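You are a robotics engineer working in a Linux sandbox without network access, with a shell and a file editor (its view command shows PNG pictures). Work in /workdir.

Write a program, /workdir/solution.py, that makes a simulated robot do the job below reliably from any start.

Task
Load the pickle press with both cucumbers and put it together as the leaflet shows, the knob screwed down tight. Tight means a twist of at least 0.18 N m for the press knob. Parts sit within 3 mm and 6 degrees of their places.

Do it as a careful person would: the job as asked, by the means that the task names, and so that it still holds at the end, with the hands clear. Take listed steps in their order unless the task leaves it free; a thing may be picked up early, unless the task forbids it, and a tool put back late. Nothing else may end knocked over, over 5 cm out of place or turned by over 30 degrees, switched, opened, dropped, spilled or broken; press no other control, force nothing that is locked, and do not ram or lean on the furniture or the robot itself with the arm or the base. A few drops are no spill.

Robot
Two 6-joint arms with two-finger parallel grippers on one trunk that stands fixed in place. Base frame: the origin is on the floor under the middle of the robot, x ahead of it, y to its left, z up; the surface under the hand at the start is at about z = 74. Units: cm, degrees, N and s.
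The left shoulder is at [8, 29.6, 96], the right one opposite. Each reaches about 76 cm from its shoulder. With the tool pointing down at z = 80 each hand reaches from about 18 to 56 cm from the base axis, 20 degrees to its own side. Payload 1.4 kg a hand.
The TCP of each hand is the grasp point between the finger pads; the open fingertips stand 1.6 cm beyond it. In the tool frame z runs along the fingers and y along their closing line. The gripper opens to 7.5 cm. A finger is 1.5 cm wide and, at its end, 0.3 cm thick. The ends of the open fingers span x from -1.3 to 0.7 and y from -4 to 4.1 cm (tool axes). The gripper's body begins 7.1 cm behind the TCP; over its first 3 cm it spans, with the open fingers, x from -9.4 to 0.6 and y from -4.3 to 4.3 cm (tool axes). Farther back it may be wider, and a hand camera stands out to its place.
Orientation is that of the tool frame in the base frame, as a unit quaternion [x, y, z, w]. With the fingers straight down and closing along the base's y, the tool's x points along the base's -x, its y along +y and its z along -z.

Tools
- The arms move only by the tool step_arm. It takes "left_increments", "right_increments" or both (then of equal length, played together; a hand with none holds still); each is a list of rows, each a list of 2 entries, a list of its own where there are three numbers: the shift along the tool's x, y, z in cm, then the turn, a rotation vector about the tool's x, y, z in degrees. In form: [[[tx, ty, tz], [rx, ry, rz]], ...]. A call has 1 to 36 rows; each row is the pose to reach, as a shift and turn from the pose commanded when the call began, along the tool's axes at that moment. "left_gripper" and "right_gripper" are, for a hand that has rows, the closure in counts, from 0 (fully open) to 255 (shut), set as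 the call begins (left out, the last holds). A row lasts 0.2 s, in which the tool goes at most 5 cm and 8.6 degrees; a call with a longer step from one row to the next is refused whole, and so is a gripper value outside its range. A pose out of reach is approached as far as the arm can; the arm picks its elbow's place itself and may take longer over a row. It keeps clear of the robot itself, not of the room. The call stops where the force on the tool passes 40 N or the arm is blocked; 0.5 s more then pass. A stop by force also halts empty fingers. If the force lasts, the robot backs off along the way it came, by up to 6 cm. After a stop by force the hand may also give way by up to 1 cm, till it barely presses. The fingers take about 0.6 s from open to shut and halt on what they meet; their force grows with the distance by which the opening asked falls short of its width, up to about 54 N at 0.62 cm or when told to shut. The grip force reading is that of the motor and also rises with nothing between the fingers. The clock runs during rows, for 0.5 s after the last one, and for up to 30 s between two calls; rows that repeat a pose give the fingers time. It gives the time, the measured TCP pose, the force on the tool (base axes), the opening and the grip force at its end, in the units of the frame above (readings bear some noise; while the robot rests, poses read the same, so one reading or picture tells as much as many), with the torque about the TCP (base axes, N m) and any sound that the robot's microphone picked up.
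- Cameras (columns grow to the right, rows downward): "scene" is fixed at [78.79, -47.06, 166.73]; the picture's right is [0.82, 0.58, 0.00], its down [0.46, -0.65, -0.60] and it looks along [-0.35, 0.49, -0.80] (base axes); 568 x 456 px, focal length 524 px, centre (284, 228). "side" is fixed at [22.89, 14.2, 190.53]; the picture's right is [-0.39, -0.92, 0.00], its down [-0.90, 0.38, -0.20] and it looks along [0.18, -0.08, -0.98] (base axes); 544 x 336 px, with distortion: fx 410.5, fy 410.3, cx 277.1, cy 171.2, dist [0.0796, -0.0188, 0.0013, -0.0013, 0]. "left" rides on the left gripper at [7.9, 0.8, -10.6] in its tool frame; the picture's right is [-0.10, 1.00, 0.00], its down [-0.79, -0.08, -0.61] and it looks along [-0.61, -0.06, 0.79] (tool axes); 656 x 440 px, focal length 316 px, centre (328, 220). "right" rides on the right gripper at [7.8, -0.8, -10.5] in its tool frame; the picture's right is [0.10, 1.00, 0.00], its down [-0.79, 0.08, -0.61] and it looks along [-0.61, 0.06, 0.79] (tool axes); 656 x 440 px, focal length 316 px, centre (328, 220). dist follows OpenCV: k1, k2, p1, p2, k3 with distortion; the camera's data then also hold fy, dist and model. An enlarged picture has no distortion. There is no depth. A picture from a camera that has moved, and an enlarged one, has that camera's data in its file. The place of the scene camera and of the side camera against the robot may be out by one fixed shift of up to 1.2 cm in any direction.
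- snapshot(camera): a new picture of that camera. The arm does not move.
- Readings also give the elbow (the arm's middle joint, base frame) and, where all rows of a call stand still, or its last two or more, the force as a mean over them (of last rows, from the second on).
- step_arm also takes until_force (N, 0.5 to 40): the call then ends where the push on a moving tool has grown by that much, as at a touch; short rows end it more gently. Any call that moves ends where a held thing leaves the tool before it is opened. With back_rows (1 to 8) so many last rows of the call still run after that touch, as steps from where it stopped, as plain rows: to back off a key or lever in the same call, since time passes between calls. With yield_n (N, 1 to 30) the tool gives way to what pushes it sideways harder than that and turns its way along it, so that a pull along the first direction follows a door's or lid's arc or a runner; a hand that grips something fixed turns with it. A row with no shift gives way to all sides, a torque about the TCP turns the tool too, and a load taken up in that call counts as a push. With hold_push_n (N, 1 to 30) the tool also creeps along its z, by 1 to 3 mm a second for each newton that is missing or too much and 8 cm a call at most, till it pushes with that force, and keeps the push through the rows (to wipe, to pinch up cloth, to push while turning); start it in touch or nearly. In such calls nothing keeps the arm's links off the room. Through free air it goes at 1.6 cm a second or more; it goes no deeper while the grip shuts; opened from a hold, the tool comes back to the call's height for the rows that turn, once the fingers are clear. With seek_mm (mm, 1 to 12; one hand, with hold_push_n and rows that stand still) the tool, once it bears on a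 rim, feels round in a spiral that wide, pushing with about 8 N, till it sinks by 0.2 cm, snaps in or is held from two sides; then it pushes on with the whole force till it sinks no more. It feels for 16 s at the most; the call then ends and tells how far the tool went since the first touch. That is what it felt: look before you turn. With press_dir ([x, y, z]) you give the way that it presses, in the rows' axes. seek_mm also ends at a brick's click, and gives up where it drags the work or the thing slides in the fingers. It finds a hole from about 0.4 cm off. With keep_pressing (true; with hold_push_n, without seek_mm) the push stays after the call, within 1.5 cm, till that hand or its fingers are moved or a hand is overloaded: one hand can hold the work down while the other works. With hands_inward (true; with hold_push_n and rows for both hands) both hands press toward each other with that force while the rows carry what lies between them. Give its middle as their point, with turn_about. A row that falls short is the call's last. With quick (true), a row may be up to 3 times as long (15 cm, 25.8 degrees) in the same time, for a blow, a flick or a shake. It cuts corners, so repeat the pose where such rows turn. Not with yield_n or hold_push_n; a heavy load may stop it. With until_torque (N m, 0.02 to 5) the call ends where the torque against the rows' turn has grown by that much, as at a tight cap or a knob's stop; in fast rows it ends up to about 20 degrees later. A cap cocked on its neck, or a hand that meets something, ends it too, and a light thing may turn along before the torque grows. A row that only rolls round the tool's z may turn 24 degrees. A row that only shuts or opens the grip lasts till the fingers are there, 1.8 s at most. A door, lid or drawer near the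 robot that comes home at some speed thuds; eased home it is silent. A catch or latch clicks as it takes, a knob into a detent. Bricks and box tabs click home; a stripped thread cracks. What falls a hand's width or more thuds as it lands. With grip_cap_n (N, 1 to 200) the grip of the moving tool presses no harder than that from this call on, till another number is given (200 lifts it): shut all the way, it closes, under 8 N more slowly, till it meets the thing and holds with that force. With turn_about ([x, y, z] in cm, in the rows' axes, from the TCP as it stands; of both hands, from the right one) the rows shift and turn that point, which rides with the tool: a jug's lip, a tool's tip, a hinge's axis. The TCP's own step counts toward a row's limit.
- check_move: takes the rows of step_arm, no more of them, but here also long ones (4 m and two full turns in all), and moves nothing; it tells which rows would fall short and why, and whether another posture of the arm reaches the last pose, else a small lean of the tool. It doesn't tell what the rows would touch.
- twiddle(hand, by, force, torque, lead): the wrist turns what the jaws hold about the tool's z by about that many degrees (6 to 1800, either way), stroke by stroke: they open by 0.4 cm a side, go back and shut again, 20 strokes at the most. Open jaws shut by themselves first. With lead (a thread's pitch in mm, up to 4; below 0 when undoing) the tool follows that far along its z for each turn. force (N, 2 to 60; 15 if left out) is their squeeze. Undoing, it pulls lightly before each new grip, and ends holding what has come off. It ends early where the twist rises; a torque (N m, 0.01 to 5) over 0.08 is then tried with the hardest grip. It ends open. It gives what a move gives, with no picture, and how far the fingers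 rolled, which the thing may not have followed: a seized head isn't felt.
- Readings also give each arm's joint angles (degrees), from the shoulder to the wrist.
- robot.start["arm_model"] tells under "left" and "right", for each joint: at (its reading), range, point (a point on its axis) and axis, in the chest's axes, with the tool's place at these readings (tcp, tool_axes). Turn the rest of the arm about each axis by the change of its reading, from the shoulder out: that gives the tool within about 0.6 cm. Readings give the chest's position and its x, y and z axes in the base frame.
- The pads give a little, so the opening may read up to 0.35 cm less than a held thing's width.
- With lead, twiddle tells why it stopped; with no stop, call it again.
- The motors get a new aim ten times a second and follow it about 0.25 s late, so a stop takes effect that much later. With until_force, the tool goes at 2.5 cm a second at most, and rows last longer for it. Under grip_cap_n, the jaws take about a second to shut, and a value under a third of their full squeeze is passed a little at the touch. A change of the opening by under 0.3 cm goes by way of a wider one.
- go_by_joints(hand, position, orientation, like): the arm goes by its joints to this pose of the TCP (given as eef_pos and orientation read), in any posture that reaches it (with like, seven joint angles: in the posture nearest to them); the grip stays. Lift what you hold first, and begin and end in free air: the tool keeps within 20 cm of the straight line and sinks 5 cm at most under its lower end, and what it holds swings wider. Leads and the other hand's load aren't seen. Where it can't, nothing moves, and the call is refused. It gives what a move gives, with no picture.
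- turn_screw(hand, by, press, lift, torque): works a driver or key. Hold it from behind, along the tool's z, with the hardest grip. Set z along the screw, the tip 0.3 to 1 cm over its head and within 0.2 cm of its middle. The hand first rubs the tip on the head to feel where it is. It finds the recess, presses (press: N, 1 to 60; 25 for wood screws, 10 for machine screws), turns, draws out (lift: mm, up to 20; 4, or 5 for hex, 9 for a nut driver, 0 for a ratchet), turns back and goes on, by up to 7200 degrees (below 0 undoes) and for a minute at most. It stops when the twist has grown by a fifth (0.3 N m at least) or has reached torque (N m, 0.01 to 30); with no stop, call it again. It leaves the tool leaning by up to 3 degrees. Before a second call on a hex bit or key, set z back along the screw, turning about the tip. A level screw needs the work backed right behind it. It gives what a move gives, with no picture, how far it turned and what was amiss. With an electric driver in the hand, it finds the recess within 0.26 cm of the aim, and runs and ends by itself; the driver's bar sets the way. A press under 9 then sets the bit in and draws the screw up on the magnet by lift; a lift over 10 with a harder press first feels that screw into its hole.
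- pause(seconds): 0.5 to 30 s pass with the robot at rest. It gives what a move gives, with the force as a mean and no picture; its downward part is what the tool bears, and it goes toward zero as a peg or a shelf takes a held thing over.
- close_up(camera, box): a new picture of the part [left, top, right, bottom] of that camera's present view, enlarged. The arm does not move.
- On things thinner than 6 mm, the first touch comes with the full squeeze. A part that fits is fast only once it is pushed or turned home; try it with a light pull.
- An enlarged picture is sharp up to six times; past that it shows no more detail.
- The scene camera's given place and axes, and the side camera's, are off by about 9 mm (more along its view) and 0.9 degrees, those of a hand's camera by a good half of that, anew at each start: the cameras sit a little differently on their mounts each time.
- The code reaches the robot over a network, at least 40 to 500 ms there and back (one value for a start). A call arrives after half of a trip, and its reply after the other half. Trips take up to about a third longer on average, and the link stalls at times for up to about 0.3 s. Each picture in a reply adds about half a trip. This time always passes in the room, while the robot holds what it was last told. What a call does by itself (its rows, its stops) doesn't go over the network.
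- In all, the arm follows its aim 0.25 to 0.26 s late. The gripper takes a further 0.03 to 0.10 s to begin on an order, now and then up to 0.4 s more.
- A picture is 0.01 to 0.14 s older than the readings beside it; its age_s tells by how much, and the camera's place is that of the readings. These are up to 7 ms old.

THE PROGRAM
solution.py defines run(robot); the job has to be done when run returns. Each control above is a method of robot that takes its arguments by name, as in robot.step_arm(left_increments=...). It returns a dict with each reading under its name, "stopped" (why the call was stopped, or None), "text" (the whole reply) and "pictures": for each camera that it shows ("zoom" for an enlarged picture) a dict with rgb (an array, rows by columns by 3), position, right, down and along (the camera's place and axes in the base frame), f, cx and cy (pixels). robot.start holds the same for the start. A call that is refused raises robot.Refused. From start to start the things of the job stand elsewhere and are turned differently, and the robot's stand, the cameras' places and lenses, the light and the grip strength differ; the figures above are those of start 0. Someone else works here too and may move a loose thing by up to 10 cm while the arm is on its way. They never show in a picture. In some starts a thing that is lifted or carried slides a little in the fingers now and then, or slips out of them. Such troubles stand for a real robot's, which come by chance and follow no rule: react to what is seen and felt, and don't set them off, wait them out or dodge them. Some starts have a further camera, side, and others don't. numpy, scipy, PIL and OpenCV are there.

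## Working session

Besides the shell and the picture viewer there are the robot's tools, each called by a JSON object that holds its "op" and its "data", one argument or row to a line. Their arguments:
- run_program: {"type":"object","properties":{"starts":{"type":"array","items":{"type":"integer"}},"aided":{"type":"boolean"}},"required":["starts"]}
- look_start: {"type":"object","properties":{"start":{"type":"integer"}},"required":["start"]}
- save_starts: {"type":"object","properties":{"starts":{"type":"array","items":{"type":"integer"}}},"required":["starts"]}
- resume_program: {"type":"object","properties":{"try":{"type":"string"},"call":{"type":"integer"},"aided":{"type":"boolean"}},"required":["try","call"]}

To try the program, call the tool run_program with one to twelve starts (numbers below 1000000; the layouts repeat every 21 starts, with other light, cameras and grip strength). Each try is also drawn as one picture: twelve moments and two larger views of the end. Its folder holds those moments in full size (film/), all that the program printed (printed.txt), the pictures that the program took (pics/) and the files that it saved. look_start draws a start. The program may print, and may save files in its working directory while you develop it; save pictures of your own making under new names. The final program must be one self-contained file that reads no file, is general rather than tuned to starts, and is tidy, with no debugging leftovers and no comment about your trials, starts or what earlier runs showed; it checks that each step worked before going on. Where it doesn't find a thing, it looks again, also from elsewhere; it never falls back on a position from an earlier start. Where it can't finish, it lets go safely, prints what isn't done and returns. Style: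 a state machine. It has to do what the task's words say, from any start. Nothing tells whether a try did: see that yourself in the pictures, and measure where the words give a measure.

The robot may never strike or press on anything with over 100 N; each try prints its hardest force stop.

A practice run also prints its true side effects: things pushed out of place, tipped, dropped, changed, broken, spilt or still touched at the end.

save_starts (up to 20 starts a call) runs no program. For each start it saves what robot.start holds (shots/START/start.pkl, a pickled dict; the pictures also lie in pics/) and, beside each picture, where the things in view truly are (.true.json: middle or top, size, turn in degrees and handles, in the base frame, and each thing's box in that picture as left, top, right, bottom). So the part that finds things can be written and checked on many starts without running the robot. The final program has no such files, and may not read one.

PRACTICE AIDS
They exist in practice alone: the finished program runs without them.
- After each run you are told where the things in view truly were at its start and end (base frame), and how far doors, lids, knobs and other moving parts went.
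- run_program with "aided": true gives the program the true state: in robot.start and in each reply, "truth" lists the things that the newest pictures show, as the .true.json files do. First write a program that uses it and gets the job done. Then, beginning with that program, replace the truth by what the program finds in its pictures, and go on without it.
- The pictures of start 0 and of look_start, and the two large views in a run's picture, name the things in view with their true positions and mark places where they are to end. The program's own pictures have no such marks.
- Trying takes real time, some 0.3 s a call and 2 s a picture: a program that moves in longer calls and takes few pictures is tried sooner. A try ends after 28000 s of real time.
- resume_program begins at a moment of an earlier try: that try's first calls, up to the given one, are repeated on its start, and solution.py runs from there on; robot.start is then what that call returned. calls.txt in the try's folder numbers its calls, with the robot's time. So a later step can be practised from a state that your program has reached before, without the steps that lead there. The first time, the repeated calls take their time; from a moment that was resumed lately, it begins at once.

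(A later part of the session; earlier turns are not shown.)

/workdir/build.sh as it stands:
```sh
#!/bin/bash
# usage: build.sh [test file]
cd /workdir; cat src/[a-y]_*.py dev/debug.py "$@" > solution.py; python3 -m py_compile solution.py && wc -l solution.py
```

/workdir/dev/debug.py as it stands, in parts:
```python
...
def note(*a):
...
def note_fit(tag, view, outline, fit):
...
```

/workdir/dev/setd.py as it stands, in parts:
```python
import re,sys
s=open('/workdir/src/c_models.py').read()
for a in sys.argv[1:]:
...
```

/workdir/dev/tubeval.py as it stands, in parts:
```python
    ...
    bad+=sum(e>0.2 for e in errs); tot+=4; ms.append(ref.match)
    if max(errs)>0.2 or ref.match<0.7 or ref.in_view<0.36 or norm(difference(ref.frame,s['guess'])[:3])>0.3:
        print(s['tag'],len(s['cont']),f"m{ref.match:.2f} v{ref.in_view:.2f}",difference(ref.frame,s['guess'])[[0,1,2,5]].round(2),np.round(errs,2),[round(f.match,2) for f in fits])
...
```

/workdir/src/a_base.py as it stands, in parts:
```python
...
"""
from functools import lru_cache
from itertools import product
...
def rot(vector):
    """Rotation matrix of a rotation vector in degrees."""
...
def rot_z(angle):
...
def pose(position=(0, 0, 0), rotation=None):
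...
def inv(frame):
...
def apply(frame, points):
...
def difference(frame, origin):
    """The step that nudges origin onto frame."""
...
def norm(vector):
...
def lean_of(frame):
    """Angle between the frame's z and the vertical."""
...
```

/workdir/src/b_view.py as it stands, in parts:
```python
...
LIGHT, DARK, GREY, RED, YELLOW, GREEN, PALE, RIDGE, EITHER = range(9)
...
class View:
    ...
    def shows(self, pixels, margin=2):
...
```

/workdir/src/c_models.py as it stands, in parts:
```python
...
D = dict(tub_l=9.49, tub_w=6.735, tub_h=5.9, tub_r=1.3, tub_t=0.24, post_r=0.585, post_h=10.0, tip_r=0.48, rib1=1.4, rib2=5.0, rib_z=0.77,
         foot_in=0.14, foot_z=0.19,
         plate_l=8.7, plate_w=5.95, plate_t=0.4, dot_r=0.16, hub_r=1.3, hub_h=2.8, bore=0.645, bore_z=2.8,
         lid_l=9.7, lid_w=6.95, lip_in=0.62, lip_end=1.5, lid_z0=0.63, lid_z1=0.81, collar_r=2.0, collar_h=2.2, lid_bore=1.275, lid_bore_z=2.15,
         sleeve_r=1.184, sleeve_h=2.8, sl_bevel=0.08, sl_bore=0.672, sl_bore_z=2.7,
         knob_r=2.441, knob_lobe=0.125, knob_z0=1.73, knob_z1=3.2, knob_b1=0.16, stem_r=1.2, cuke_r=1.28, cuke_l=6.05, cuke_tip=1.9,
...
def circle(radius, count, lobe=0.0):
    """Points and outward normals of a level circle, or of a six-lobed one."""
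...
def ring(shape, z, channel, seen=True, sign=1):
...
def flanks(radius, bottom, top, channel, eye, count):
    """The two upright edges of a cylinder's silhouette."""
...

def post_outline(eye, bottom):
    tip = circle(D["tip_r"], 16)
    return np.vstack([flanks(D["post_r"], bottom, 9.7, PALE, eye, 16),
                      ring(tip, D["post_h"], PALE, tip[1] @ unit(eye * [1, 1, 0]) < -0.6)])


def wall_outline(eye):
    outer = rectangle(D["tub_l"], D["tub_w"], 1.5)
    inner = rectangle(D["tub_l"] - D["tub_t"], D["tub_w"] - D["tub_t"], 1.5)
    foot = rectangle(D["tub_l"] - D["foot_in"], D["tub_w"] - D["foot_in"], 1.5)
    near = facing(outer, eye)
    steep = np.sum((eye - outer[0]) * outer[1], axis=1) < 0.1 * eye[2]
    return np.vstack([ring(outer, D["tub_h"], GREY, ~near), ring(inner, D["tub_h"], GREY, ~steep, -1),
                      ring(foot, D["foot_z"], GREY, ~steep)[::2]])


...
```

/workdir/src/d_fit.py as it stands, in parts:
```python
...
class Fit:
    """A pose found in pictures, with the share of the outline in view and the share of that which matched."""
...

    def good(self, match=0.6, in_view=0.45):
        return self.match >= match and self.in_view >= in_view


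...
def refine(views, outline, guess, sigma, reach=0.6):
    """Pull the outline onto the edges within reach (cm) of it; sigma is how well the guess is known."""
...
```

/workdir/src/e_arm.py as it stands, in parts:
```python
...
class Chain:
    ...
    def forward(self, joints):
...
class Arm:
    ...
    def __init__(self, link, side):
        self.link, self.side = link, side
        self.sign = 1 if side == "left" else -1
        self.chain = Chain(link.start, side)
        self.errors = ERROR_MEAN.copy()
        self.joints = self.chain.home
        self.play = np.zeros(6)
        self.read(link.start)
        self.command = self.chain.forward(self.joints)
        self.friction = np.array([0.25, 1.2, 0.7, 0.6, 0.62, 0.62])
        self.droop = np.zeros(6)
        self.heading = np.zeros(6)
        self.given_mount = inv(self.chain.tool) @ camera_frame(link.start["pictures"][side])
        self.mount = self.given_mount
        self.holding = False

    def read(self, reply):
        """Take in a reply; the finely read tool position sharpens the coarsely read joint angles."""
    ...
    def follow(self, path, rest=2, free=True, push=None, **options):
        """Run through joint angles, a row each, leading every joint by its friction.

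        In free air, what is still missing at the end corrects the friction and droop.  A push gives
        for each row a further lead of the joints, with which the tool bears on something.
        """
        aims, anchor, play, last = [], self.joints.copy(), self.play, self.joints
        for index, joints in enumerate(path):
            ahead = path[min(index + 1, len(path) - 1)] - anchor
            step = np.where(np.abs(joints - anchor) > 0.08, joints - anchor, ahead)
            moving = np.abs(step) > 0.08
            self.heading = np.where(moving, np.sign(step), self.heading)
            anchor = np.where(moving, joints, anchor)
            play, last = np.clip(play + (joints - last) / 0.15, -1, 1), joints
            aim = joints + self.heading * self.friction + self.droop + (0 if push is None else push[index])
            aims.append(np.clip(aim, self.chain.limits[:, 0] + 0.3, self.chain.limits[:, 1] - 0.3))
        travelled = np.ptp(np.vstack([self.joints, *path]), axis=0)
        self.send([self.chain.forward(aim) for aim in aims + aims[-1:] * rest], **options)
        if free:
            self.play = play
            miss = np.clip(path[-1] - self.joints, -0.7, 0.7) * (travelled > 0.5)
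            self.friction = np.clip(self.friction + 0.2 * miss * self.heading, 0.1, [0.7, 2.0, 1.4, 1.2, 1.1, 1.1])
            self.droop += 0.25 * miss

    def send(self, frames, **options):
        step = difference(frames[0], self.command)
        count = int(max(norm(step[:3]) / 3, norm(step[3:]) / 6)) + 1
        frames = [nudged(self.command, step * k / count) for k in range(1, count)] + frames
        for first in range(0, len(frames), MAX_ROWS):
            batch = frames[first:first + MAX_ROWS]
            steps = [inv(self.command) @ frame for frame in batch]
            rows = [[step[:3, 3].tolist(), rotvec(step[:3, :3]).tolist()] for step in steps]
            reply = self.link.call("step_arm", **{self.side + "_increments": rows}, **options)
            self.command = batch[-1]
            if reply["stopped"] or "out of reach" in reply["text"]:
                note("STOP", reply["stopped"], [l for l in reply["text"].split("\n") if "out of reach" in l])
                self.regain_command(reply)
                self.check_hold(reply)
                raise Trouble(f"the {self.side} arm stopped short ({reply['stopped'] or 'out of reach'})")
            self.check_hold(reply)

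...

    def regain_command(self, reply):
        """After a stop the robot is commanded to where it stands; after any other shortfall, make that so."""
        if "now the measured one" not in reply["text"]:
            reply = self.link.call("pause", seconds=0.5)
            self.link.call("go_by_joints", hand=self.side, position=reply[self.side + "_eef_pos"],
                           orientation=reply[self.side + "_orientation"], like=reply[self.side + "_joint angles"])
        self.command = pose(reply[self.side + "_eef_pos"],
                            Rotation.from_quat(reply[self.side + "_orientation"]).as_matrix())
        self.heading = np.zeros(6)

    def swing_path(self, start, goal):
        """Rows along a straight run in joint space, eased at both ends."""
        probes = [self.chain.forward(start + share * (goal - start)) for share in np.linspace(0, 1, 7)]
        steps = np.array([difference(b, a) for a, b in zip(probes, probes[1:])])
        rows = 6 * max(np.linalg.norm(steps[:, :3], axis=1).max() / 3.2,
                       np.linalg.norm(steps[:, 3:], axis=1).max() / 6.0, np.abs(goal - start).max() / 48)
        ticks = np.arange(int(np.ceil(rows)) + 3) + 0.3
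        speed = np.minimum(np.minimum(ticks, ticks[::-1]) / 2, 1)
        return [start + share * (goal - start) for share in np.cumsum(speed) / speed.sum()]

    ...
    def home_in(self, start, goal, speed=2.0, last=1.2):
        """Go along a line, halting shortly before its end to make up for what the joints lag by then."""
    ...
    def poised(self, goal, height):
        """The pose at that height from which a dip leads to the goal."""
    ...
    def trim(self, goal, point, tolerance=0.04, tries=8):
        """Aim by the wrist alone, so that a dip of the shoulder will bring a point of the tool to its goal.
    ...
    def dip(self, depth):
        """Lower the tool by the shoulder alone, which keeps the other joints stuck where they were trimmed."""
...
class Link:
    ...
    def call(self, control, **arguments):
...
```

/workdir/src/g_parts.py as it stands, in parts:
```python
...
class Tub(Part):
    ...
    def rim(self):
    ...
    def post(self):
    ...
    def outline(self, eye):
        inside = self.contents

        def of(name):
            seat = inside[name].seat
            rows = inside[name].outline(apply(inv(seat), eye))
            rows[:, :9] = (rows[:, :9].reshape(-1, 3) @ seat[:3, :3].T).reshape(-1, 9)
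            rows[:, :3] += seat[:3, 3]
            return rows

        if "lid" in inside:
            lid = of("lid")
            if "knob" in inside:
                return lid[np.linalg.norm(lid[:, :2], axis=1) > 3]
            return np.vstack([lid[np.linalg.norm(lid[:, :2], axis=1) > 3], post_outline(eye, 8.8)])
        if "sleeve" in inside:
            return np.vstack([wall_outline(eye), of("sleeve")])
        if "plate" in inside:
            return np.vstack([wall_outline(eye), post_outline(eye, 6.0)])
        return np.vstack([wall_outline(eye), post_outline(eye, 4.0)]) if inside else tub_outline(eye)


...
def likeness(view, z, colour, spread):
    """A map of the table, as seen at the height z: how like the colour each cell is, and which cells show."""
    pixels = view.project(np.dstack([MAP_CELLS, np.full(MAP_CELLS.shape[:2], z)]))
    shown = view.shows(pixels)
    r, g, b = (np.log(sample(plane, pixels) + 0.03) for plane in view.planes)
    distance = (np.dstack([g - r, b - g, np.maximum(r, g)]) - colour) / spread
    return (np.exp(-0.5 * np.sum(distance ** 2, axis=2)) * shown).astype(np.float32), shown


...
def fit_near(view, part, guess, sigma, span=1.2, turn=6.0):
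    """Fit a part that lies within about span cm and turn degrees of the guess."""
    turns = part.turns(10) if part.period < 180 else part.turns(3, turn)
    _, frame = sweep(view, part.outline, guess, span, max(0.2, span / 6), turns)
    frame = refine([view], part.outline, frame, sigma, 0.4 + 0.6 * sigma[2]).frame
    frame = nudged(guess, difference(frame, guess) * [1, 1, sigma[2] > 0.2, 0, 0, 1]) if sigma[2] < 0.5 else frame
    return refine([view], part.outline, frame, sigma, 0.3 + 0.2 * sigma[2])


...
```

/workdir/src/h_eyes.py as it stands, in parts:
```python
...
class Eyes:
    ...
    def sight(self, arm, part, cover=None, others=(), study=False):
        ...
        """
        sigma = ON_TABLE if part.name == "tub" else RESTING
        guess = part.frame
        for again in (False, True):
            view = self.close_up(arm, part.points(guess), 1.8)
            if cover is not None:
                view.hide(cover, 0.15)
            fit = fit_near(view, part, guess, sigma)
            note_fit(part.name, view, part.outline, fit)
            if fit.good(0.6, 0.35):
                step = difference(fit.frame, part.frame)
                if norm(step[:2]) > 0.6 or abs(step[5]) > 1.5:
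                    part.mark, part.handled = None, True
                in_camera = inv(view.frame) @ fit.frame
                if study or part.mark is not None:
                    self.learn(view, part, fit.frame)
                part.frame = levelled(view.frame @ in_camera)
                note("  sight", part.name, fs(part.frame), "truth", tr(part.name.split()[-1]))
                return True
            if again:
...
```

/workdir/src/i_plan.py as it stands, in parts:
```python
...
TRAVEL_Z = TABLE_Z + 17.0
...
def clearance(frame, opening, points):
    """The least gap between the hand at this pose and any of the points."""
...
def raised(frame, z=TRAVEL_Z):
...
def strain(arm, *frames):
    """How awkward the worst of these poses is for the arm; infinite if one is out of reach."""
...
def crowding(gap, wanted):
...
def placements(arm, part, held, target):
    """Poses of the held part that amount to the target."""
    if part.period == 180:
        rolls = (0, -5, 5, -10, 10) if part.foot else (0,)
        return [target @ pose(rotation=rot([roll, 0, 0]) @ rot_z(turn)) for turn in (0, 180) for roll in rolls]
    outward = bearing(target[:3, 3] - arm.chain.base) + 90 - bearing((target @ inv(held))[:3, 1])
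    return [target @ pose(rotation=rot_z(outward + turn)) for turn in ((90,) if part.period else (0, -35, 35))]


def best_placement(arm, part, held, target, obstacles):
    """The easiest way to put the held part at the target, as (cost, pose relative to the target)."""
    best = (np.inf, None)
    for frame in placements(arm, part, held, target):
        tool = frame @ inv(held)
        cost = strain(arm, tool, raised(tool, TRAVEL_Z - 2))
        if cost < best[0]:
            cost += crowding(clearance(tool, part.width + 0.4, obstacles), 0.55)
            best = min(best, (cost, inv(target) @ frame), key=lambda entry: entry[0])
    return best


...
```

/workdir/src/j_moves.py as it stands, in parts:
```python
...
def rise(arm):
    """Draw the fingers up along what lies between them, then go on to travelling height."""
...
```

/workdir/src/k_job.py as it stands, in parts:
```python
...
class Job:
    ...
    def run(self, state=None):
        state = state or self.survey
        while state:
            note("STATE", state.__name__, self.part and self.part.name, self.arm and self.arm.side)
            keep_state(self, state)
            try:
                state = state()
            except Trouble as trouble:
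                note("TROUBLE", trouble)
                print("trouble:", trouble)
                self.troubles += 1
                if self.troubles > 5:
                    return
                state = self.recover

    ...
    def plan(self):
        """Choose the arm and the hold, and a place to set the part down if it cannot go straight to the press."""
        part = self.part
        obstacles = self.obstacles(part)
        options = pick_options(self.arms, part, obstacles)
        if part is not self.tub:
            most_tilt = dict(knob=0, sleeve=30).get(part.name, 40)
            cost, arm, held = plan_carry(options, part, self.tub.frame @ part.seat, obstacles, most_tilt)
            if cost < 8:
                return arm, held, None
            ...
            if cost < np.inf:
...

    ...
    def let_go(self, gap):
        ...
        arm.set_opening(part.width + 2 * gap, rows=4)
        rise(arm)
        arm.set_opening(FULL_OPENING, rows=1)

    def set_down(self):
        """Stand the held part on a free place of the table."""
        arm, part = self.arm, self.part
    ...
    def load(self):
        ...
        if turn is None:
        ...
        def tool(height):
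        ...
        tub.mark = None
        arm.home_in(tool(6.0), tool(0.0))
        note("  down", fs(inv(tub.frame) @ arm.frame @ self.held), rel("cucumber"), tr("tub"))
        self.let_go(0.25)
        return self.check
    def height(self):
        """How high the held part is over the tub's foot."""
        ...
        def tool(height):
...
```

View /workdir/tmp/m.png

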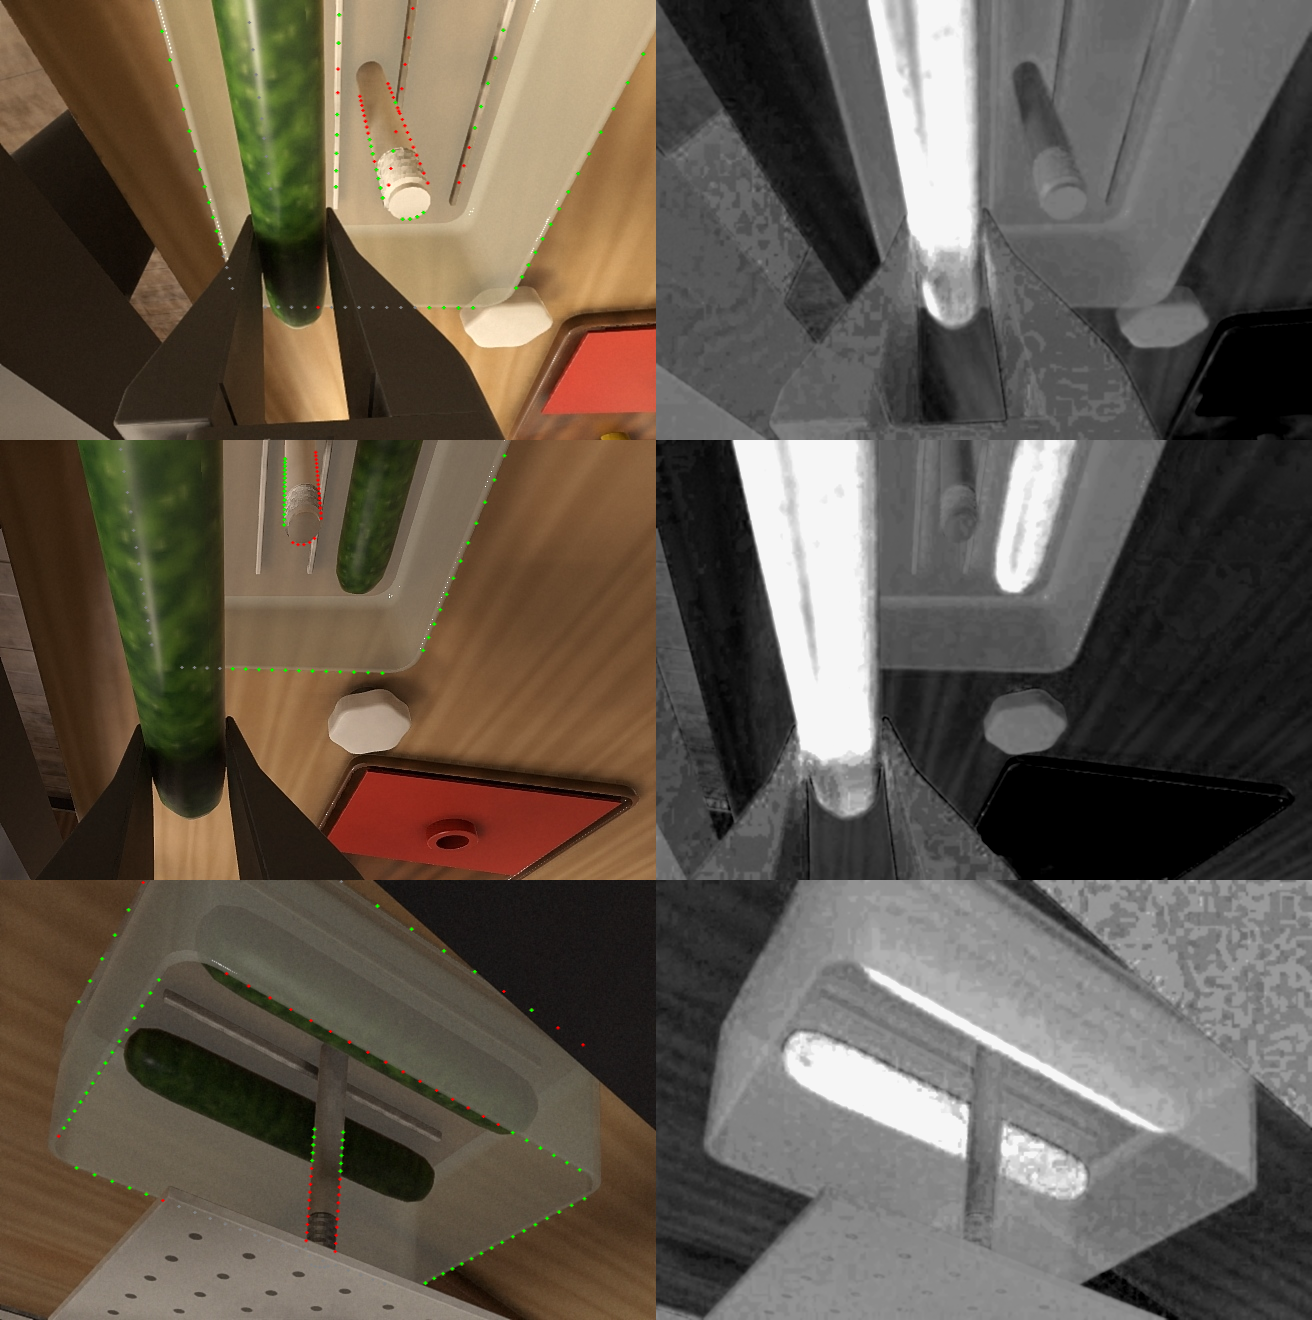

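```bash
cd /workdir && python3 - <<'E'
p='src/c_models.py'; s=open(p).read()
s=s.replace('''def post_outline(eye, bottom):
    tip = circle(D["tip_r"], 16)
    return np.vstack([flanks(D["post_r"], bottom, 9.7, PALE, eye, 16),
''','''def post_outline(eye, bottom, channel=EITHER):
    tip = circle(D["tip_r"], 16)
    return np.vstack([flanks(D["post_r"], bottom, 9.7, channel, eye, 12),
''')
s=s.replace('ring(inner, D["tub_h"], GREY, ~steep, -1)','ring(inner, D["tub_h"], PALE, ~steep, -1)')
open(p,'w').write(s)
p='src/g_parts.py'; s=open(p).read()
s=s.replace("post_outline(eye, 8.8)","post_outline(eye, 8.8, PALE)")
s=s.replace('''    return refine([view], part.outline, frame, sigma, 0.3 + 0.2 * sigma[2])
''','''    fits = [refine([view], part.outline, start, sigma, 0.3 + 0.2 * sigma[2]) for start in (frame, guess)]
    return max(fits, key=lambda fit: fit.match * np.sqrt(fit.in_view))
''')
open(p,'w').write(s)
p='src/d_fit.py'; s=open(p).read()
s=s.replace('''        shown = view.shows(pixels)
        scores''','''        gain[channels == EITHER] = np.abs(gain[channels == EITHER])
        shown = view.shows(pixels)
        scores''')
open(p,'w').write(s)
E
sed -i "s/ or norm(difference(ref.frame,s\['guess'\])\[:3\])>0.3//; s/ or ref.in_view<0.36//" dev/tubeval.py; time ./py dev/tubeval.py | sed 's/np.float64//g'
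```

```text
023_start4:53:study_tub:r 0 m0.85 v0.94 [ 0.01  0.1  -0.03  0.13] [0.  0.  0.  0.6] [(0.85), (0.85), (0.85), (0.67)]
023_start6:36:study_tub:r 0 m0.82 v0.92 [ 0.79 -0.82 -0.2  -0.05] [0.   0.   0.95 0.95] [(0.82), (0.82), (0.31), (0.31)]
023_start6:38:study_tub:r 0 m0.79 v0.98 [ 0.17 -0.86 -0.18 -0.4 ] [0.   1.83 0.   0.  ] [(0.79), (0.34), (0.79), (0.79)]
023_start6:47:study_tub:l 0 m0.93 v0.95 [-0.47 -0.25 -0.03 -0.43] [0.   0.   0.   2.05] [(0.93), (0.93), (0.93), (0.66)]
017_start0:160:check:r 4 m0.72 v0.99 [ 0.08  0.15 -0.15  0.01] [0.34 0.   0.34 0.34] [(0.72), (0.72), (0.72), (0.72)]
018_start0:181:mount:r 4 m0.68 v0.61 [-0.07 -0.02 -0.14 -0.27] [0.   0.   0.01 0.  ] [(0.67), (0.68), (0.67), (0.67)]
019_start0:234:mount:l 5 m0.64 v0.47 [ 0.02 -0.11  0.54  5.56] [0.   0.61 0.   0.61] [(0.64), (0.54), (0.64), (0.54)]
020_start0:178:mount:r 4 m0.69 v0.69 [-0.06 -0.03 -0.16 -0.09] [0.1  0.   0.11 0.1 ] [(0.68), (0.69), (0.67), (0.67)]
bad 10 of 348 match [0.64 0.77 0.9 ]
real	0m39.112s
user	0m39.213s
sys	0m0.088s
```

```bash
cd /workdir && ./py dev/tubshow.py 017_start0:160 018_start0:181 019_start0:234
```

```text
017_start0:160:check:r 0.731577992473498 [-0.09 -0.09  0.08 -0.02  0.26  0.21]
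018_start0:181:mount:r 0.6668090717600574 [-0.07 -0.02 -0.14  0.01  0.03 -0.27]
019_start0:234:mount:l 0.5396825396825397 [ 0.02  0.15 -0.02 -0.08  0.01  4.2 ]
```

View /workdir/tmp/m.png

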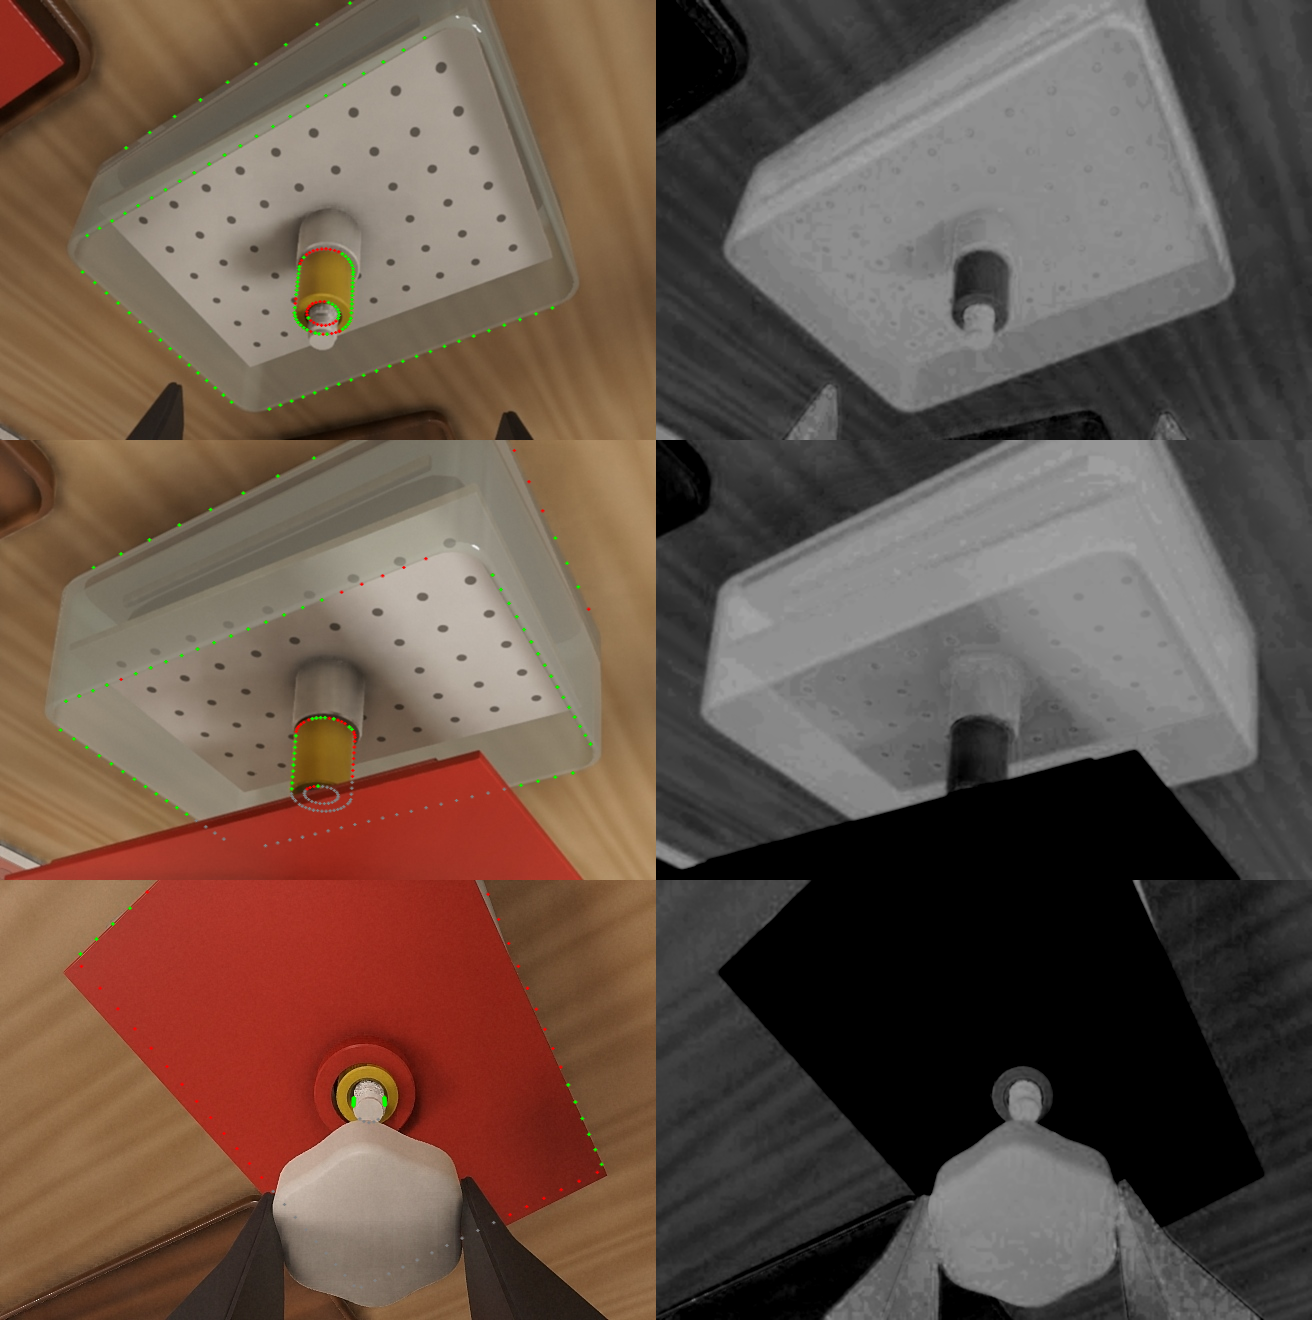

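```bash
cd /workdir && sed -i 's/ring(inner, D\["tub_h"\], PALE, ~steep, -1)/ring(inner, D["tub_h"], EITHER, ~steep, -1)/' src/c_models.py && python3 - <<'E'
p='src/g_parts.py'; s=open(p).read()
s=s.replace('''        def of(name):
''','''        def of(name, beyond):
''').replace('''            return rows

        if "lid" in inside:
            lid = of("lid")
            if "knob" in inside:
                return lid[np.linalg.norm(lid[:, :2], axis=1) > 3]
            return np.vstack([lid[np.linalg.norm(lid[:, :2], axis=1) > 3], post_outline(eye, 8.8, PALE)])
''','''            return rows[np.linalg.norm(rows[:, :2], axis=1) > beyond]

        if "knob" in inside:
            return of("lid", 3.0)
        if "lid" in inside:
            return np.vstack([of("lid", 3.0), post_outline(eye, 8.8, PALE)])
''').replace('of("sleeve")','of("sleeve", 1.0)')
open(p,'w').write(s)
E
time ./py dev/tubeval.py | sed 's/np.float64//g'
```

```text
023_start6:36:study_tub:r 0 m0.81 v0.92 [ 0.79 -0.82 -0.2  -0.04] [0.   0.   2.79 0.72] [(0.81), (0.81), (0.36), (0.31)]
023_start6:38:study_tub:r 0 m0.81 v0.98 [ 0.17 -0.86 -0.18 -0.38] [0.   1.79 0.   0.  ] [(0.81), (0.23), (0.81), (0.81)]
023_start6:47:study_tub:l 0 m0.93 v0.95 [-0.47 -0.25 -0.03 -0.43] [0.   0.   0.   2.05] [(0.93), (0.93), (0.93), (0.66)]
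023_start7:53:study_tub:r 0 m0.85 v0.94 [-0.18 -0.02 -0.24 -0.36] [0.   0.22 0.   0.  ] [(0.85), (0.68), (0.85), (0.85)]
019_start0:234:mount:l 5 m0.64 v0.47 [ 0.02 -0.11  0.54  5.56] [0.   0.61 0.   0.61] [(0.64), (0.54), (0.64), (0.54)]
bad 7 of 348 match [0.64 0.8  0.9 ]
real	0m40.782s
user	0m40.842s
sys	0m0.100s
```

```bash
cd /workdir && grep -h -E " down |before release|CHECK.*cucumber|plan l|plan r" runs/023_start[46]/notes.txt runs/015*/notes.txt runs/014*/notes.txt | cut -c1-230
```

```text
28 57s   plan right tilt 30 [3.8 0.  7.3] [31.2 10.4 74. ] y-83.4 l0.0
43 111s   before release [31.04 10.34 74.08] y-83.3 l0.4 [([31.2, 10.5, 79.1], -83.0, 0, 74.0)] tub [([31.2, 10.5, 79.1], -83.0, 0, 74.0)]
64 165s   plan left tilt 10 [3.3 0.  0.5] False
94 226s   down [-0.12  3.08  1.78] y-0.4 l9.7 ['[-26.15  24.97   1.7 ] y75.0 l0.0 t11', '[-0.34  2.96  2.  ] y0.0 l0.0 t20'] [([31.2, 10.5, 79.0], -83.0, 0, 74.0)]
94 226s   before release [34.28 11.03 75.79] y-83.7 l9.7 [([52.8, 39.5, 75.7], -8.0, 11, 74.1), ([34.1, 11.2, 76.0], -83.0, 20, 74.3)] tub [([31.2, 10.5, 79.0], -83.0, 0, 74.0)]
101 239s   CHECK first cucumber [-0.29  3.84  1.4 ] y0.7 l0.0 ['[-26.15  24.97   1.7 ] y75.0 l0.0 t11', '[-0.34  3.77  1.7 ] y1.0 l0.0 t11']
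101 239s   plan left tilt 15 [ 4.  0. -0.] False
131 303s   before release [37.64 50.74 75.13] y-8.9 l10.0 [([37.0, 50.7, 75.3], -8.0, 21, 73.6), ([34.9, 11.3, 75.7], -82.0, 11, 74.1)] tub [([31.2, 10.5, 79.0], -83.0, 0, 74.0)]
135 311s   plan left tilt 5 [2.6 0.  0.8] False
154 354s   down [-0.02 -3.27  1.64] y-0.1 l5.1 ['[-0.2 -3.3  1.8] y0.0 l0.0 t6', '[-0.34  3.77  1.7 ] y1.0 l0.0 t11'] [([31.2, 10.5, 79.0], -83.0, 0, 74.0)]
154 354s   before release [27.99 10.18 75.62] y-83.4 l5.1 [([27.9, 10.3, 75.8], -83.0, 6, 74.4), ([34.9, 11.3, 75.7], -82.0, 11, 74.1)] tub [([31.2, 10.5, 79.0], -83.0, 0, 74.0)]
161 366s   CHECK second cucumber [-0.17 -3.33  1.65] y0.2 l0.0 ['[-0.2 -3.3  1.7] y0.0 l0.0 t8', '[-0.34  3.77  1.7 ] y1.0 l0.0 t11']
161 366s   plan left tilt 5 [0.2 0.  2.6] False
49 101s   plan left tilt 5 [2.6 0.  0.8] False
82 160s   plan left tilt 5 [2.6 0.  0.8] False
101 200s   down [-0.03  3.25  1.73] y-0.0 l5.2 ['[ 6.2  35.65  1.7 ] y-6.0 l0.0 t11', '[-0.17  3.32  1.9 ] y0.0 l0.0 t45'] [([45.0, 20.3, 79.0], 4.0, 0, 74.0)]
101 200s   before release [43.22 23.38 75.78] y4.4 l5.2 [([48.7, 56.3, 75.7], -2.0, 11, 74.1), ([44.6, 23.6, 75.9], 4.0, 45, 73.9)] tub [([45.0, 20.3, 79.0], 4.0, 0, 74.0)]
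108 210s   CHECK first cucumber [-0.13  3.66  1.63] y0.5 l0.0 ['[ 6.22 35.85  1.7 ] y-6.0 l0.0 t11', '[-0.14  3.72  1.7 ] y1.0 l0.0 t56']
108 210s   plan left tilt 35 [-3.5  0.   3.6] False
138 268s   plan left tilt 35 [-3.5  0.   3.6] False
168 332s   plan left tilt 35 [-3.5  0.   3.6] False
198 393s   plan left tilt 35 [-3.5  0.   3.6] False
228 455s   plan left tilt 35 [-3.5  0.   3.6] False
48 0s   plan left tilt 35 [-3.5  0.   3.6] False
67 136s   down [-0.05  3.06  1.59] y-0.3 l9.8 ['[-16.06 -38.56   1.7 ] y171.0 l0.0 t11', '[ 0.1  -3.01  1.7 ] y179.0 l0.0 t21'] [([38.6, 17.5, 79.0], -178.0, 0, 74.0)]
67 136s   before release [37.87 20.62 75.6 ] y1.2 l9.8 [([53.3, 56.6, 75.7], -7.0, 11, 74.1), ([38.4, 20.5, 75.7], 1.0, 21, 74.0)] tub [([38.6, 17.5, 79.0], -178.0, 0, 74.0)]
74 147s   CHECK first cucumber [0.01 3.26 1.52] y-0.6 l0.0 ['[-16.06 -38.66   1.7 ] y171.0 l0.0 t11', '[ 0.08 -3.3   1.7 ] y179.0 l0.0 t11']
74 147s   plan left tilt 35 [-3.5  0.   3.6] False
93 188s   down [-0.08 -3.52  1.61] y-0.6 l10.4 ['[0.22 3.49 1.7 ] y179.0 l0.0 t1', '[ 0.08 -3.3   1.7 ] y179.0 l0.0 t11'] [([38.6, 17.4, 79.0], -178.0, 0, 74.0)]
93 188s   before release [38.03 13.98 75.63] y1.0 l10.4 [([38.5, 13.9, 75.7], 1.0, 1, 74.4), ([38.4, 20.7, 75.7], 1.0, 11, 74.1)] tub [([38.6, 17.4, 79.0], -178.0, 0, 74.0)]
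100 198s   CHECK second cucumber [-0.06 -3.85  1.4 ] y0.2 l0.0 ['[0.13 3.8  1.7 ] y180.0 l0.0 t11', '[-0.02 -3.3   1.7 ] y179.0 l0.0 t11']
100 198s   plan left tilt 5 [0.2 0.  2.6] False
122 244s   before release [37.93 17.51 76.88] y1.9 l0.7 [([38.5, 17.4, 78.4], 2.0, 0, 76.9)] tub [([38.5, 17.4, 79.0], -178.0, 0, 74.0)]
130 260s   plan right tilt 30 [1.  0.  2.5] False
```

```bash
cd /workdir && python3 - <<'E'
p='src/e_arm.py'; s=open(p).read()
a=s.index("    def regain_command"); b=s.index("    def swing_path")
s=s[:a]+'''    def regain_command(self):
        """After a stop it is unknown what pose the arm is commanded to; make it the one in which it stands."""
        self.link.call("pause", seconds=0.5)
        self.command, self.heading = self.chain.forward(self.joints), np.zeros(6)
        with suppress(Trouble):
            reply = self.link.call("go_by_joints", hand=self.side, position=self.command[:3, 3].tolist(),
                                   orientation=Rotation.from_matrix(self.command[:3, :3]).as_quat().tolist(),
                                   like=np.insert(self.joints, 2, 0).tolist())
            self.command_known = not reply["stopped"]
        note("  regained", self.command_known)

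'''+s[b:]
s=s.replace('''                self.regain_command(reply)
''','''                self.command_known = False
                self.regain_command()
''')
s=s.replace('''        self.command = self.chain.forward(self.joints)
        self.friction''','''        self.command, self.command_known = self.chain.forward(self.joints), True
        self.friction''')
s=s.replace("            self.droop += 0.25 * miss\n","            self.droop = np.clip(self.droop + 0.25 * miss, -0.6, 0.6)\n")
open(p,'w').write(s)
p='src/a_base.py'; s=open(p).read()
s=s.replace("from functools","from contextlib import suppress\nfrom functools")
open(p,'w').write(s)
p='src/d_fit.py'; s=open(p).read()
s=s.replace('''    def good(self''','''    def merit(self):
        return self.match * np.sqrt(self.in_view)

    def good(self''')
open(p,'w').write(s)
p='src/g_parts.py'; s=open(p).read()
s=s.replace("key=lambda fit: fit.match * np.sqrt(fit.in_view))","key=Fit.merit)")
open(p,'w').write(s)
p='src/h_eyes.py'; s=open(p).read()
s=s.replace("key=lambda fit: fit.match * np.sqrt(fit.in_view))","key=Fit.merit)")
s=s.replace('''            note_fit(part.name, view, part.outline, fit)
            if fit.good(0.6, 0.35):
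                step = difference(fit.frame, part.frame)
''','''            if fit.match < 0.75:
                fit = max(fit, fit_near(view, part, guess, sigma, 3.0, 12.0), key=Fit.merit)
            note_fit(part.name, view, part.outline, fit)
            step = difference(fit.frame, part.frame)
            if fit.good(0.6, 0.15 if norm(step[:2]) < 0.6 else 0.35):
''')
open(p,'w').write(s)
p='src/i_plan.py'; s=open(p).read()
s=s.replace('''        rolls = (0, -5, 5, -10, 10) if part.foot else (0,)
        return [target @ pose(rotation=rot([roll, 0, 0]) @ rot_z(turn)) for turn in (0, 180) for roll in rolls]
''','''        rolls = (0, -4, 4, -7, 7) if part.foot else (0,)
        return [target @ pose([0, -part.foot * np.radians(roll), 0], rot([roll, 0, 0]) @ rot_z(turn))
                for turn in (0, 180) for roll in rolls]
''')
s=s.replace("        cost = strain(arm, tool, raised(tool, TRAVEL_Z - 2))\n","        cost = strain(arm, tool, raised(tool, TRAVEL_Z - 2)) + (lean_of(frame) / 12) ** 2\n")
s=s.replace("crowding(clearance(tool, part.width + 0.4, obstacles), 0.55)","crowding(clearance(tool, part.width + 0.4, obstacles), 0.65)")
open(p,'w').write(s)
p='src/k_job.py'; s=open(p).read()
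s=s.replace('''        arm.home_in(tool(6.0), tool(0.0))
''','''        arm.home_in(tool(6.0), arm.poised(tool(0.0), 0.6))
        arm.trim(tool(0.0), self.held[:3, 3], 0.07, 3)
        arm.dip(self.height() - part.seat[2, 3] + 0.35)
''').replace("self.let_go(0.25)","self.let_go(0.45)")
s=s.replace('''        rise(arm)
        if not arm.holding:
''','''        rise(arm)
        if not arm.command_known:
            arm.regain_command()
        if not arm.holding:
''')
open(p,'w').write(s)
E
./build.sh; cat dev/pl.py; time ./py dev/pl.py 2>&1 | cut -c1-200
```

```text
1964 solution.py
from lib import *
from lay import layout
class R: pass
r=R();r.start=pickle.load(open('shots/0/start.pkl','rb'))
L=Link(r);a=L.arms['left'];arms=list(L.arms.values())
for z in(77,86,89,91):
    print(z,[(d,a.joints_for(pose([6+d,30,z],tool_axes(0,0)))[1:4].round().tolist()) for d in (18,22,30,38,42,44,46,48)])
def obst(parts,part):
    tub=parts[0]
    return np.vstack([p.points() for p in parts[1:] if p is not part and not p.fitted]+[apply(tub.frame,(wall_outline if part is tub else tub_outline)(np.array([20.,15,30]))[:,:3])])
for s in range(20):
    T=layout(s);P=make_parts();t0=time.time()
    for p in P: p.frame=tpose(T[p.name]) if p.name in T else tpose(T['cucumbers'][p.name[0]=='f'])
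    o=f'{s}'
    tub=P[0]
    for p in P:
        ob=obst(P,p);op=pick_options(arms,p,ob)
        if p is tub:
            if a.reach_to(tub.frame[:3,3])<43: continue
            tg=pose([31,9,74],tub.frame[:3,:3])
        else: tg=tub.frame@p.seat
        c,arm,held=plan_carry(op,p,tg,ob,0 if p.name=='knob' else 40)
        if p is tub: tub.frame=tg
        if arm is None: o+=f' | {p.name[:5]} stage({op[0][1].side[0]} t{tilt_of(op[0][2]):.0f} c{op[0][0]:.1f})' if op else f' | {p.name[:5]} NONE'
        else: o+=f' | {p.name[:5]} {arm.side[0]} t{tilt_of(held):.0f} c{c:.1f}'+(f' o{held[0,3]:.1f}' if p.foot else '')
        p.fitted=p is not tub
    print(o,round(time.time()-t0,1))
77 [(18, [13.0, 146.0, 21.0]), (22, [19.0, 136.0, 24.0]), (30, [32.0, 115.0, 33.0]), (38, [46.0, 89.0, 44.0]), (42, [54.0, 74.0, 52.0]), (44, [59.0, 64.0, 56.0]), (46, [65.0, 53.0, 62.0]), (48, [73.0,
86 [(18, [-4.0, 136.0, 47.0]), (22, [5.0, 127.0, 47.0]), (30, [21.0, 107.0, 51.0]), (38, [37.0, 82.0, 60.0]), (42, [47.0, 65.0, 68.0]), (44, [53.0, 54.0, 72.0]), (46, [61.0, 39.0, 79.0]), (48, [74.0, 
89 [(18, [-7.0, 132.0, 55.0]), (22, [2.0, 123.0, 54.0]), (30, [18.0, 103.0, 58.0]), (38, [36.0, 77.0, 66.0]), (42, [46.0, 59.0, 74.0]), (44, [53.0, 47.0, 79.0]), (46, [64.0, 26.0, 89.0]), (48, [71.0, 
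91 [(18, [-8.0, 128.0, 60.0]), (22, [0.0, 120.0, 59.0]), (30, [17.0, 100.0, 62.0]), (38, [35.0, 74.0, 71.0]), (42, [46.0, 55.0, 78.0]), (44, [54.0, 41.0, 84.0]), (46, [68.0, 11.0, 98.0]), (48, [69.0, 
0 | first l t40 c5.0 o-2.7 | secon l t40 c5.2 o-2.7 | plate l t5 c0.1 | sleev r t30 c1.0 | lid l t30 c1.0 | knob stage(r t20 c0.5) 4.1
1 | tub l t25 c0.7 | first l t10 c3.5 o3.3 | secon l t15 c4.7 o4.0 | plate l t5 c0.1 | sleev r t5 c0.0 | lid r t10 c0.2 | knob r t0 c0.6 4.7
2 | first l t40 c5.1 o-2.7 | secon l t40 c5.0 o-2.7 | plate l t5 c0.1 | sleev r t40 c3.1 | lid l t30 c1.1 | knob stage(r t0 c0.0) 3.9
3 | tub l t20 c0.5 | first l t15 c4.5 o4.0 | secon l t40 c5.6 o-2.7 | plate l t5 c0.2 | sleev r t10 c0.1 | lid r t15 c0.4 | knob r t0 c1.2 4.6
4 | tub l t30 c1.1 | first l t5 c1.5 o2.6 | secon l t15 c4.3 o4.0 | plate l t0 c0.1 | sleev r t5 c0.3 | lid r t5 c0.2 | knob r t0 c0.7 5.3
5 | first l t5 c1.6 o2.6 | secon l t40 c5.3 o-2.7 | plate l t0 c0.1 | sleev l t15 c0.3 | lid l t15 c0.3 | knob stage(r t45 c2.4) 5.4
6 | first l t5 c2.3 o2.6 | secon l t40 c4.9 o-2.7 | plate l t0 c0.0 | sleev l t0 c0.0 | lid l t20 c0.5 | knob stage(r t0 c0.0) 4.8
7 | tub l t15 c0.3 | first l t15 c4.5 o4.0 | secon l t40 c5.3 o-2.7 | plate l t10 c0.2 | sleev r t5 c0.4 | lid r t20 c0.7 | knob stage(r t20 c0.5) 4.9
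8 | first l t0 c1.1 o1.9 | secon l t5 c1.4 o2.6 | plate l t0 c0.0 | sleev r t35 c1.6 | lid l t25 c0.9 | knob stage(r t15 c0.3) 5.4
9 | tub l t5 c0.1 | first l t40 c5.7 o-2.7 | secon l t40 c5.9 o-2.7 | plate l t5 c0.1 | sleev r t5 c0.0 | lid r t30 c1.5 | knob stage(r t40 c2.1) 4.9
10 | tub l t25 c0.7 | first l t10 c3.7 o3.3 | secon l t15 c5.1 o4.0 | plate l t5 c0.2 | sleev r t5 c0.0 | lid r t5 c0.2 | knob r t0 c3.0 5.7
11 | tub r t35 c1.5 | first l t40 c5.3 o-2.7 | secon l t40 c5.4 o-2.7 | plate l t15 c0.5 | sleev r t5 c0.0 | lid r t20 c0.6 | knob r t0 c0.6 4.2
12 | first l t5 c1.3 o2.6 | secon l t15 c4.8 o4.0 | plate l t0 c0.0 | sleev l t20 c0.4 | lid l t25 c0.8 | knob stage(r t0 c0.0) 4.5
13 | first l t5 c1.7 o2.6 | secon l t40 c4.6 o-2.7 | plate l t0 c0.0 | sleev r t35 c1.7 | lid l t20 c0.6 | knob stage(r t5 c0.1) 4.5
14 | tub l t20 c0.5 | first l t40 c5.4 o-2.7 | secon l t40 c5.4 o-2.7 | plate l t15 c0.7 | sleev r t10 c0.2 | lid r t15 c0.5 | knob stage(r t55 c3.4) 4.2
15 | tub l t25 c0.7 | first l t40 c5.5 o-2.7 | secon l t40 c5.6 o-2.7 | plate l t20 c0.8 | sleev r t10 c0.1 | lid r t25 c0.8 | knob r t0 c0.6 4.6
16 | tub l t20 c0.6 | first l t5 c2.4 o2.6 | secon l t15 c4.6 o4.0 | plate l t5 c0.1 | sleev r t5 c0.0 | lid r t15 c0.4 | knob stage(r t10 c0.1) 4.6
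17 | tub r t30 c1.3 | first l t15 c4.2 o4.0 | secon l t20 c6.4 o4.0 | plate l t10 c0.2 | sleev r t10 c0.2 | lid r t10 c0.3 | knob r t0 c0.6 4.0
18 | tub l t20 c0.5 | first l t5 c1.7 o2.6 | secon l t15 c4.5 o4.0 | plate l t5 c0.1 | sleev r t5 c0.0 | lid r t20 c0.5 | knob stage(r t40 c2.0) 4.4
19 | tub l t15 c0.3 | first l t15 c4.5 o4.0 | secon l t40 c5.4 o-2.7 | plate l t5 c0.1 | sleev l t0 c0.0 | lid r t15 c0.4 | knob r t0 c1.1 4.8
real	1m34.244s
user	1m34.335s
sys	0m0.051s
```

```bash
cd /workdir && sed -i 's/rolls = (0, -4, 4, -7, 7)/rolls = (0, -4, 4, -7, 7, -9.5, 9.5)/' src/i_plan.py && python3 - <<'E'
p='dev/pl.py'; s=open(p).read()
a=s.index("for z in"); b=s.index("def obst")
s=s[:a]+s[b:]
s=s.replace("[apply(tub.frame,(wall_outline if part is tub else tub_outline)(np.array([20.,15,30]))[:,:3])])","[tub.rim()]+([] if part is tub else [tub.post()]))")
s=s.replace("    for p in P:\n        ob","    for p in P[:int(sys.argv[1])]:\n        ob")
s=s.replace("f' o{held[0,3]:.1f}'","f' o{held[0,3]:.1f} l{lean_of((tn:=best_placement(arm,p,held,tg,ob)[1])):.0f} g{clearance(tg@tn@inv(held),3.0,ob):.2f}'")
open(p,'w').write(s)
E
time ./py dev/pl.py 3 2>&1 | cut -c1-200
```

```text
0 | first l t35 c3.8 o-3.5 l10 g0.45 | secon l t35 c4.1 o-3.5 l10 g0.45 4.3
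1 | tub l t25 c0.7 | first l t10 c1.2 o3.3 l7 g0.64 | secon l t15 c2.0 o4.0 l7 g0.67 3.8
2 | first l t15 c2.9 o4.0 l7 g0.67 | secon l t35 c3.9 o-3.5 l9 g0.45 3.1
3 | tub l t20 c0.5 | first l t15 c1.8 o4.0 l7 g0.67 | secon l t35 c4.5 o-3.5 l9 g0.45 3.4
4 | tub l t30 c1.1 | first l t10 c1.0 o3.3 l7 g0.64 | secon l t15 c1.6 o4.0 l7 g0.67 3.0
5 | first l t10 c1.1 o3.3 l7 g0.64 | secon l t35 c4.1 o-3.5 l9 g0.45 3.3
6 | first l t10 c1.0 o3.3 l7 g0.64 | secon l t35 c3.8 o-3.5 l9 g0.45 3.5
7 | tub l t15 c0.3 | first l t15 c1.7 o4.0 l7 g0.67 | secon l t35 c4.2 o-3.5 l9 g0.45 3.4
8 | first l t5 c0.9 o2.6 l4 g0.46 | secon l t10 c0.9 o3.3 l7 g0.64 2.5
9 | tub l t5 c0.1 | first l t35 c4.5 o-3.5 l10 g0.45 | secon l t35 c4.7 o-3.5 l10 g0.45 3.7
10 | tub l t25 c0.7 | first l t10 c1.3 o3.3 l7 g0.64 | secon l t15 c2.5 o4.0 l7 g0.67 3.8
11 | tub r t35 c1.5 | first l t35 c4.1 o-3.5 l9 g0.45 | secon l t35 c4.3 o-3.5 l9 g0.45 4.7
12 | first l t5 c1.0 o2.6 l4 g0.46 | secon l t15 c2.1 o4.0 l7 g0.67 2.9
13 | first l t10 c1.0 o3.3 l7 g0.64 | secon l t15 c2.7 o4.0 l7 g0.67 3.9
14 | tub l t20 c0.5 | first l t15 c3.5 o4.0 l7 g0.67 | secon l t35 c4.3 o-3.5 l9 g0.45 4.7
15 | tub l t25 c0.7 | first l t35 c4.3 o-3.5 l9 g0.45 | secon l t35 c4.4 o-3.5 l9 g0.45 3.9
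16 | tub l t20 c0.6 | first l t10 c1.0 o3.3 l7 g0.64 | secon l t15 c1.9 o4.0 l7 g0.67 3.5
17 | tub r t30 c1.3 | first l t15 c1.5 o4.0 l7 g0.67 | secon l t15 c7.1 o3.3 l0 g-0.02 3.9
18 | tub l t20 c0.5 | first l t10 c1.1 o3.3 l7 g0.64 | secon l t15 c1.7 o4.0 l7 g0.67 3.7
19 | tub l t15 c0.3 | first l t15 c1.7 o4.0 l7 g0.67 | secon l t35 c4.3 o-3.5 l9 g0.45 4.3
real	1m14.170s
user	1m14.261s
sys	0m0.044s
```

```bash
cd /workdir && sed -i 's/if cost < 8:/if cost < 6:/' src/k_job.py && sed -i 's/if self.troubles > 5:/if self.troubles > 3:/' src/k_job.py && ./build.sh
```

```text
1964 solution.py
```

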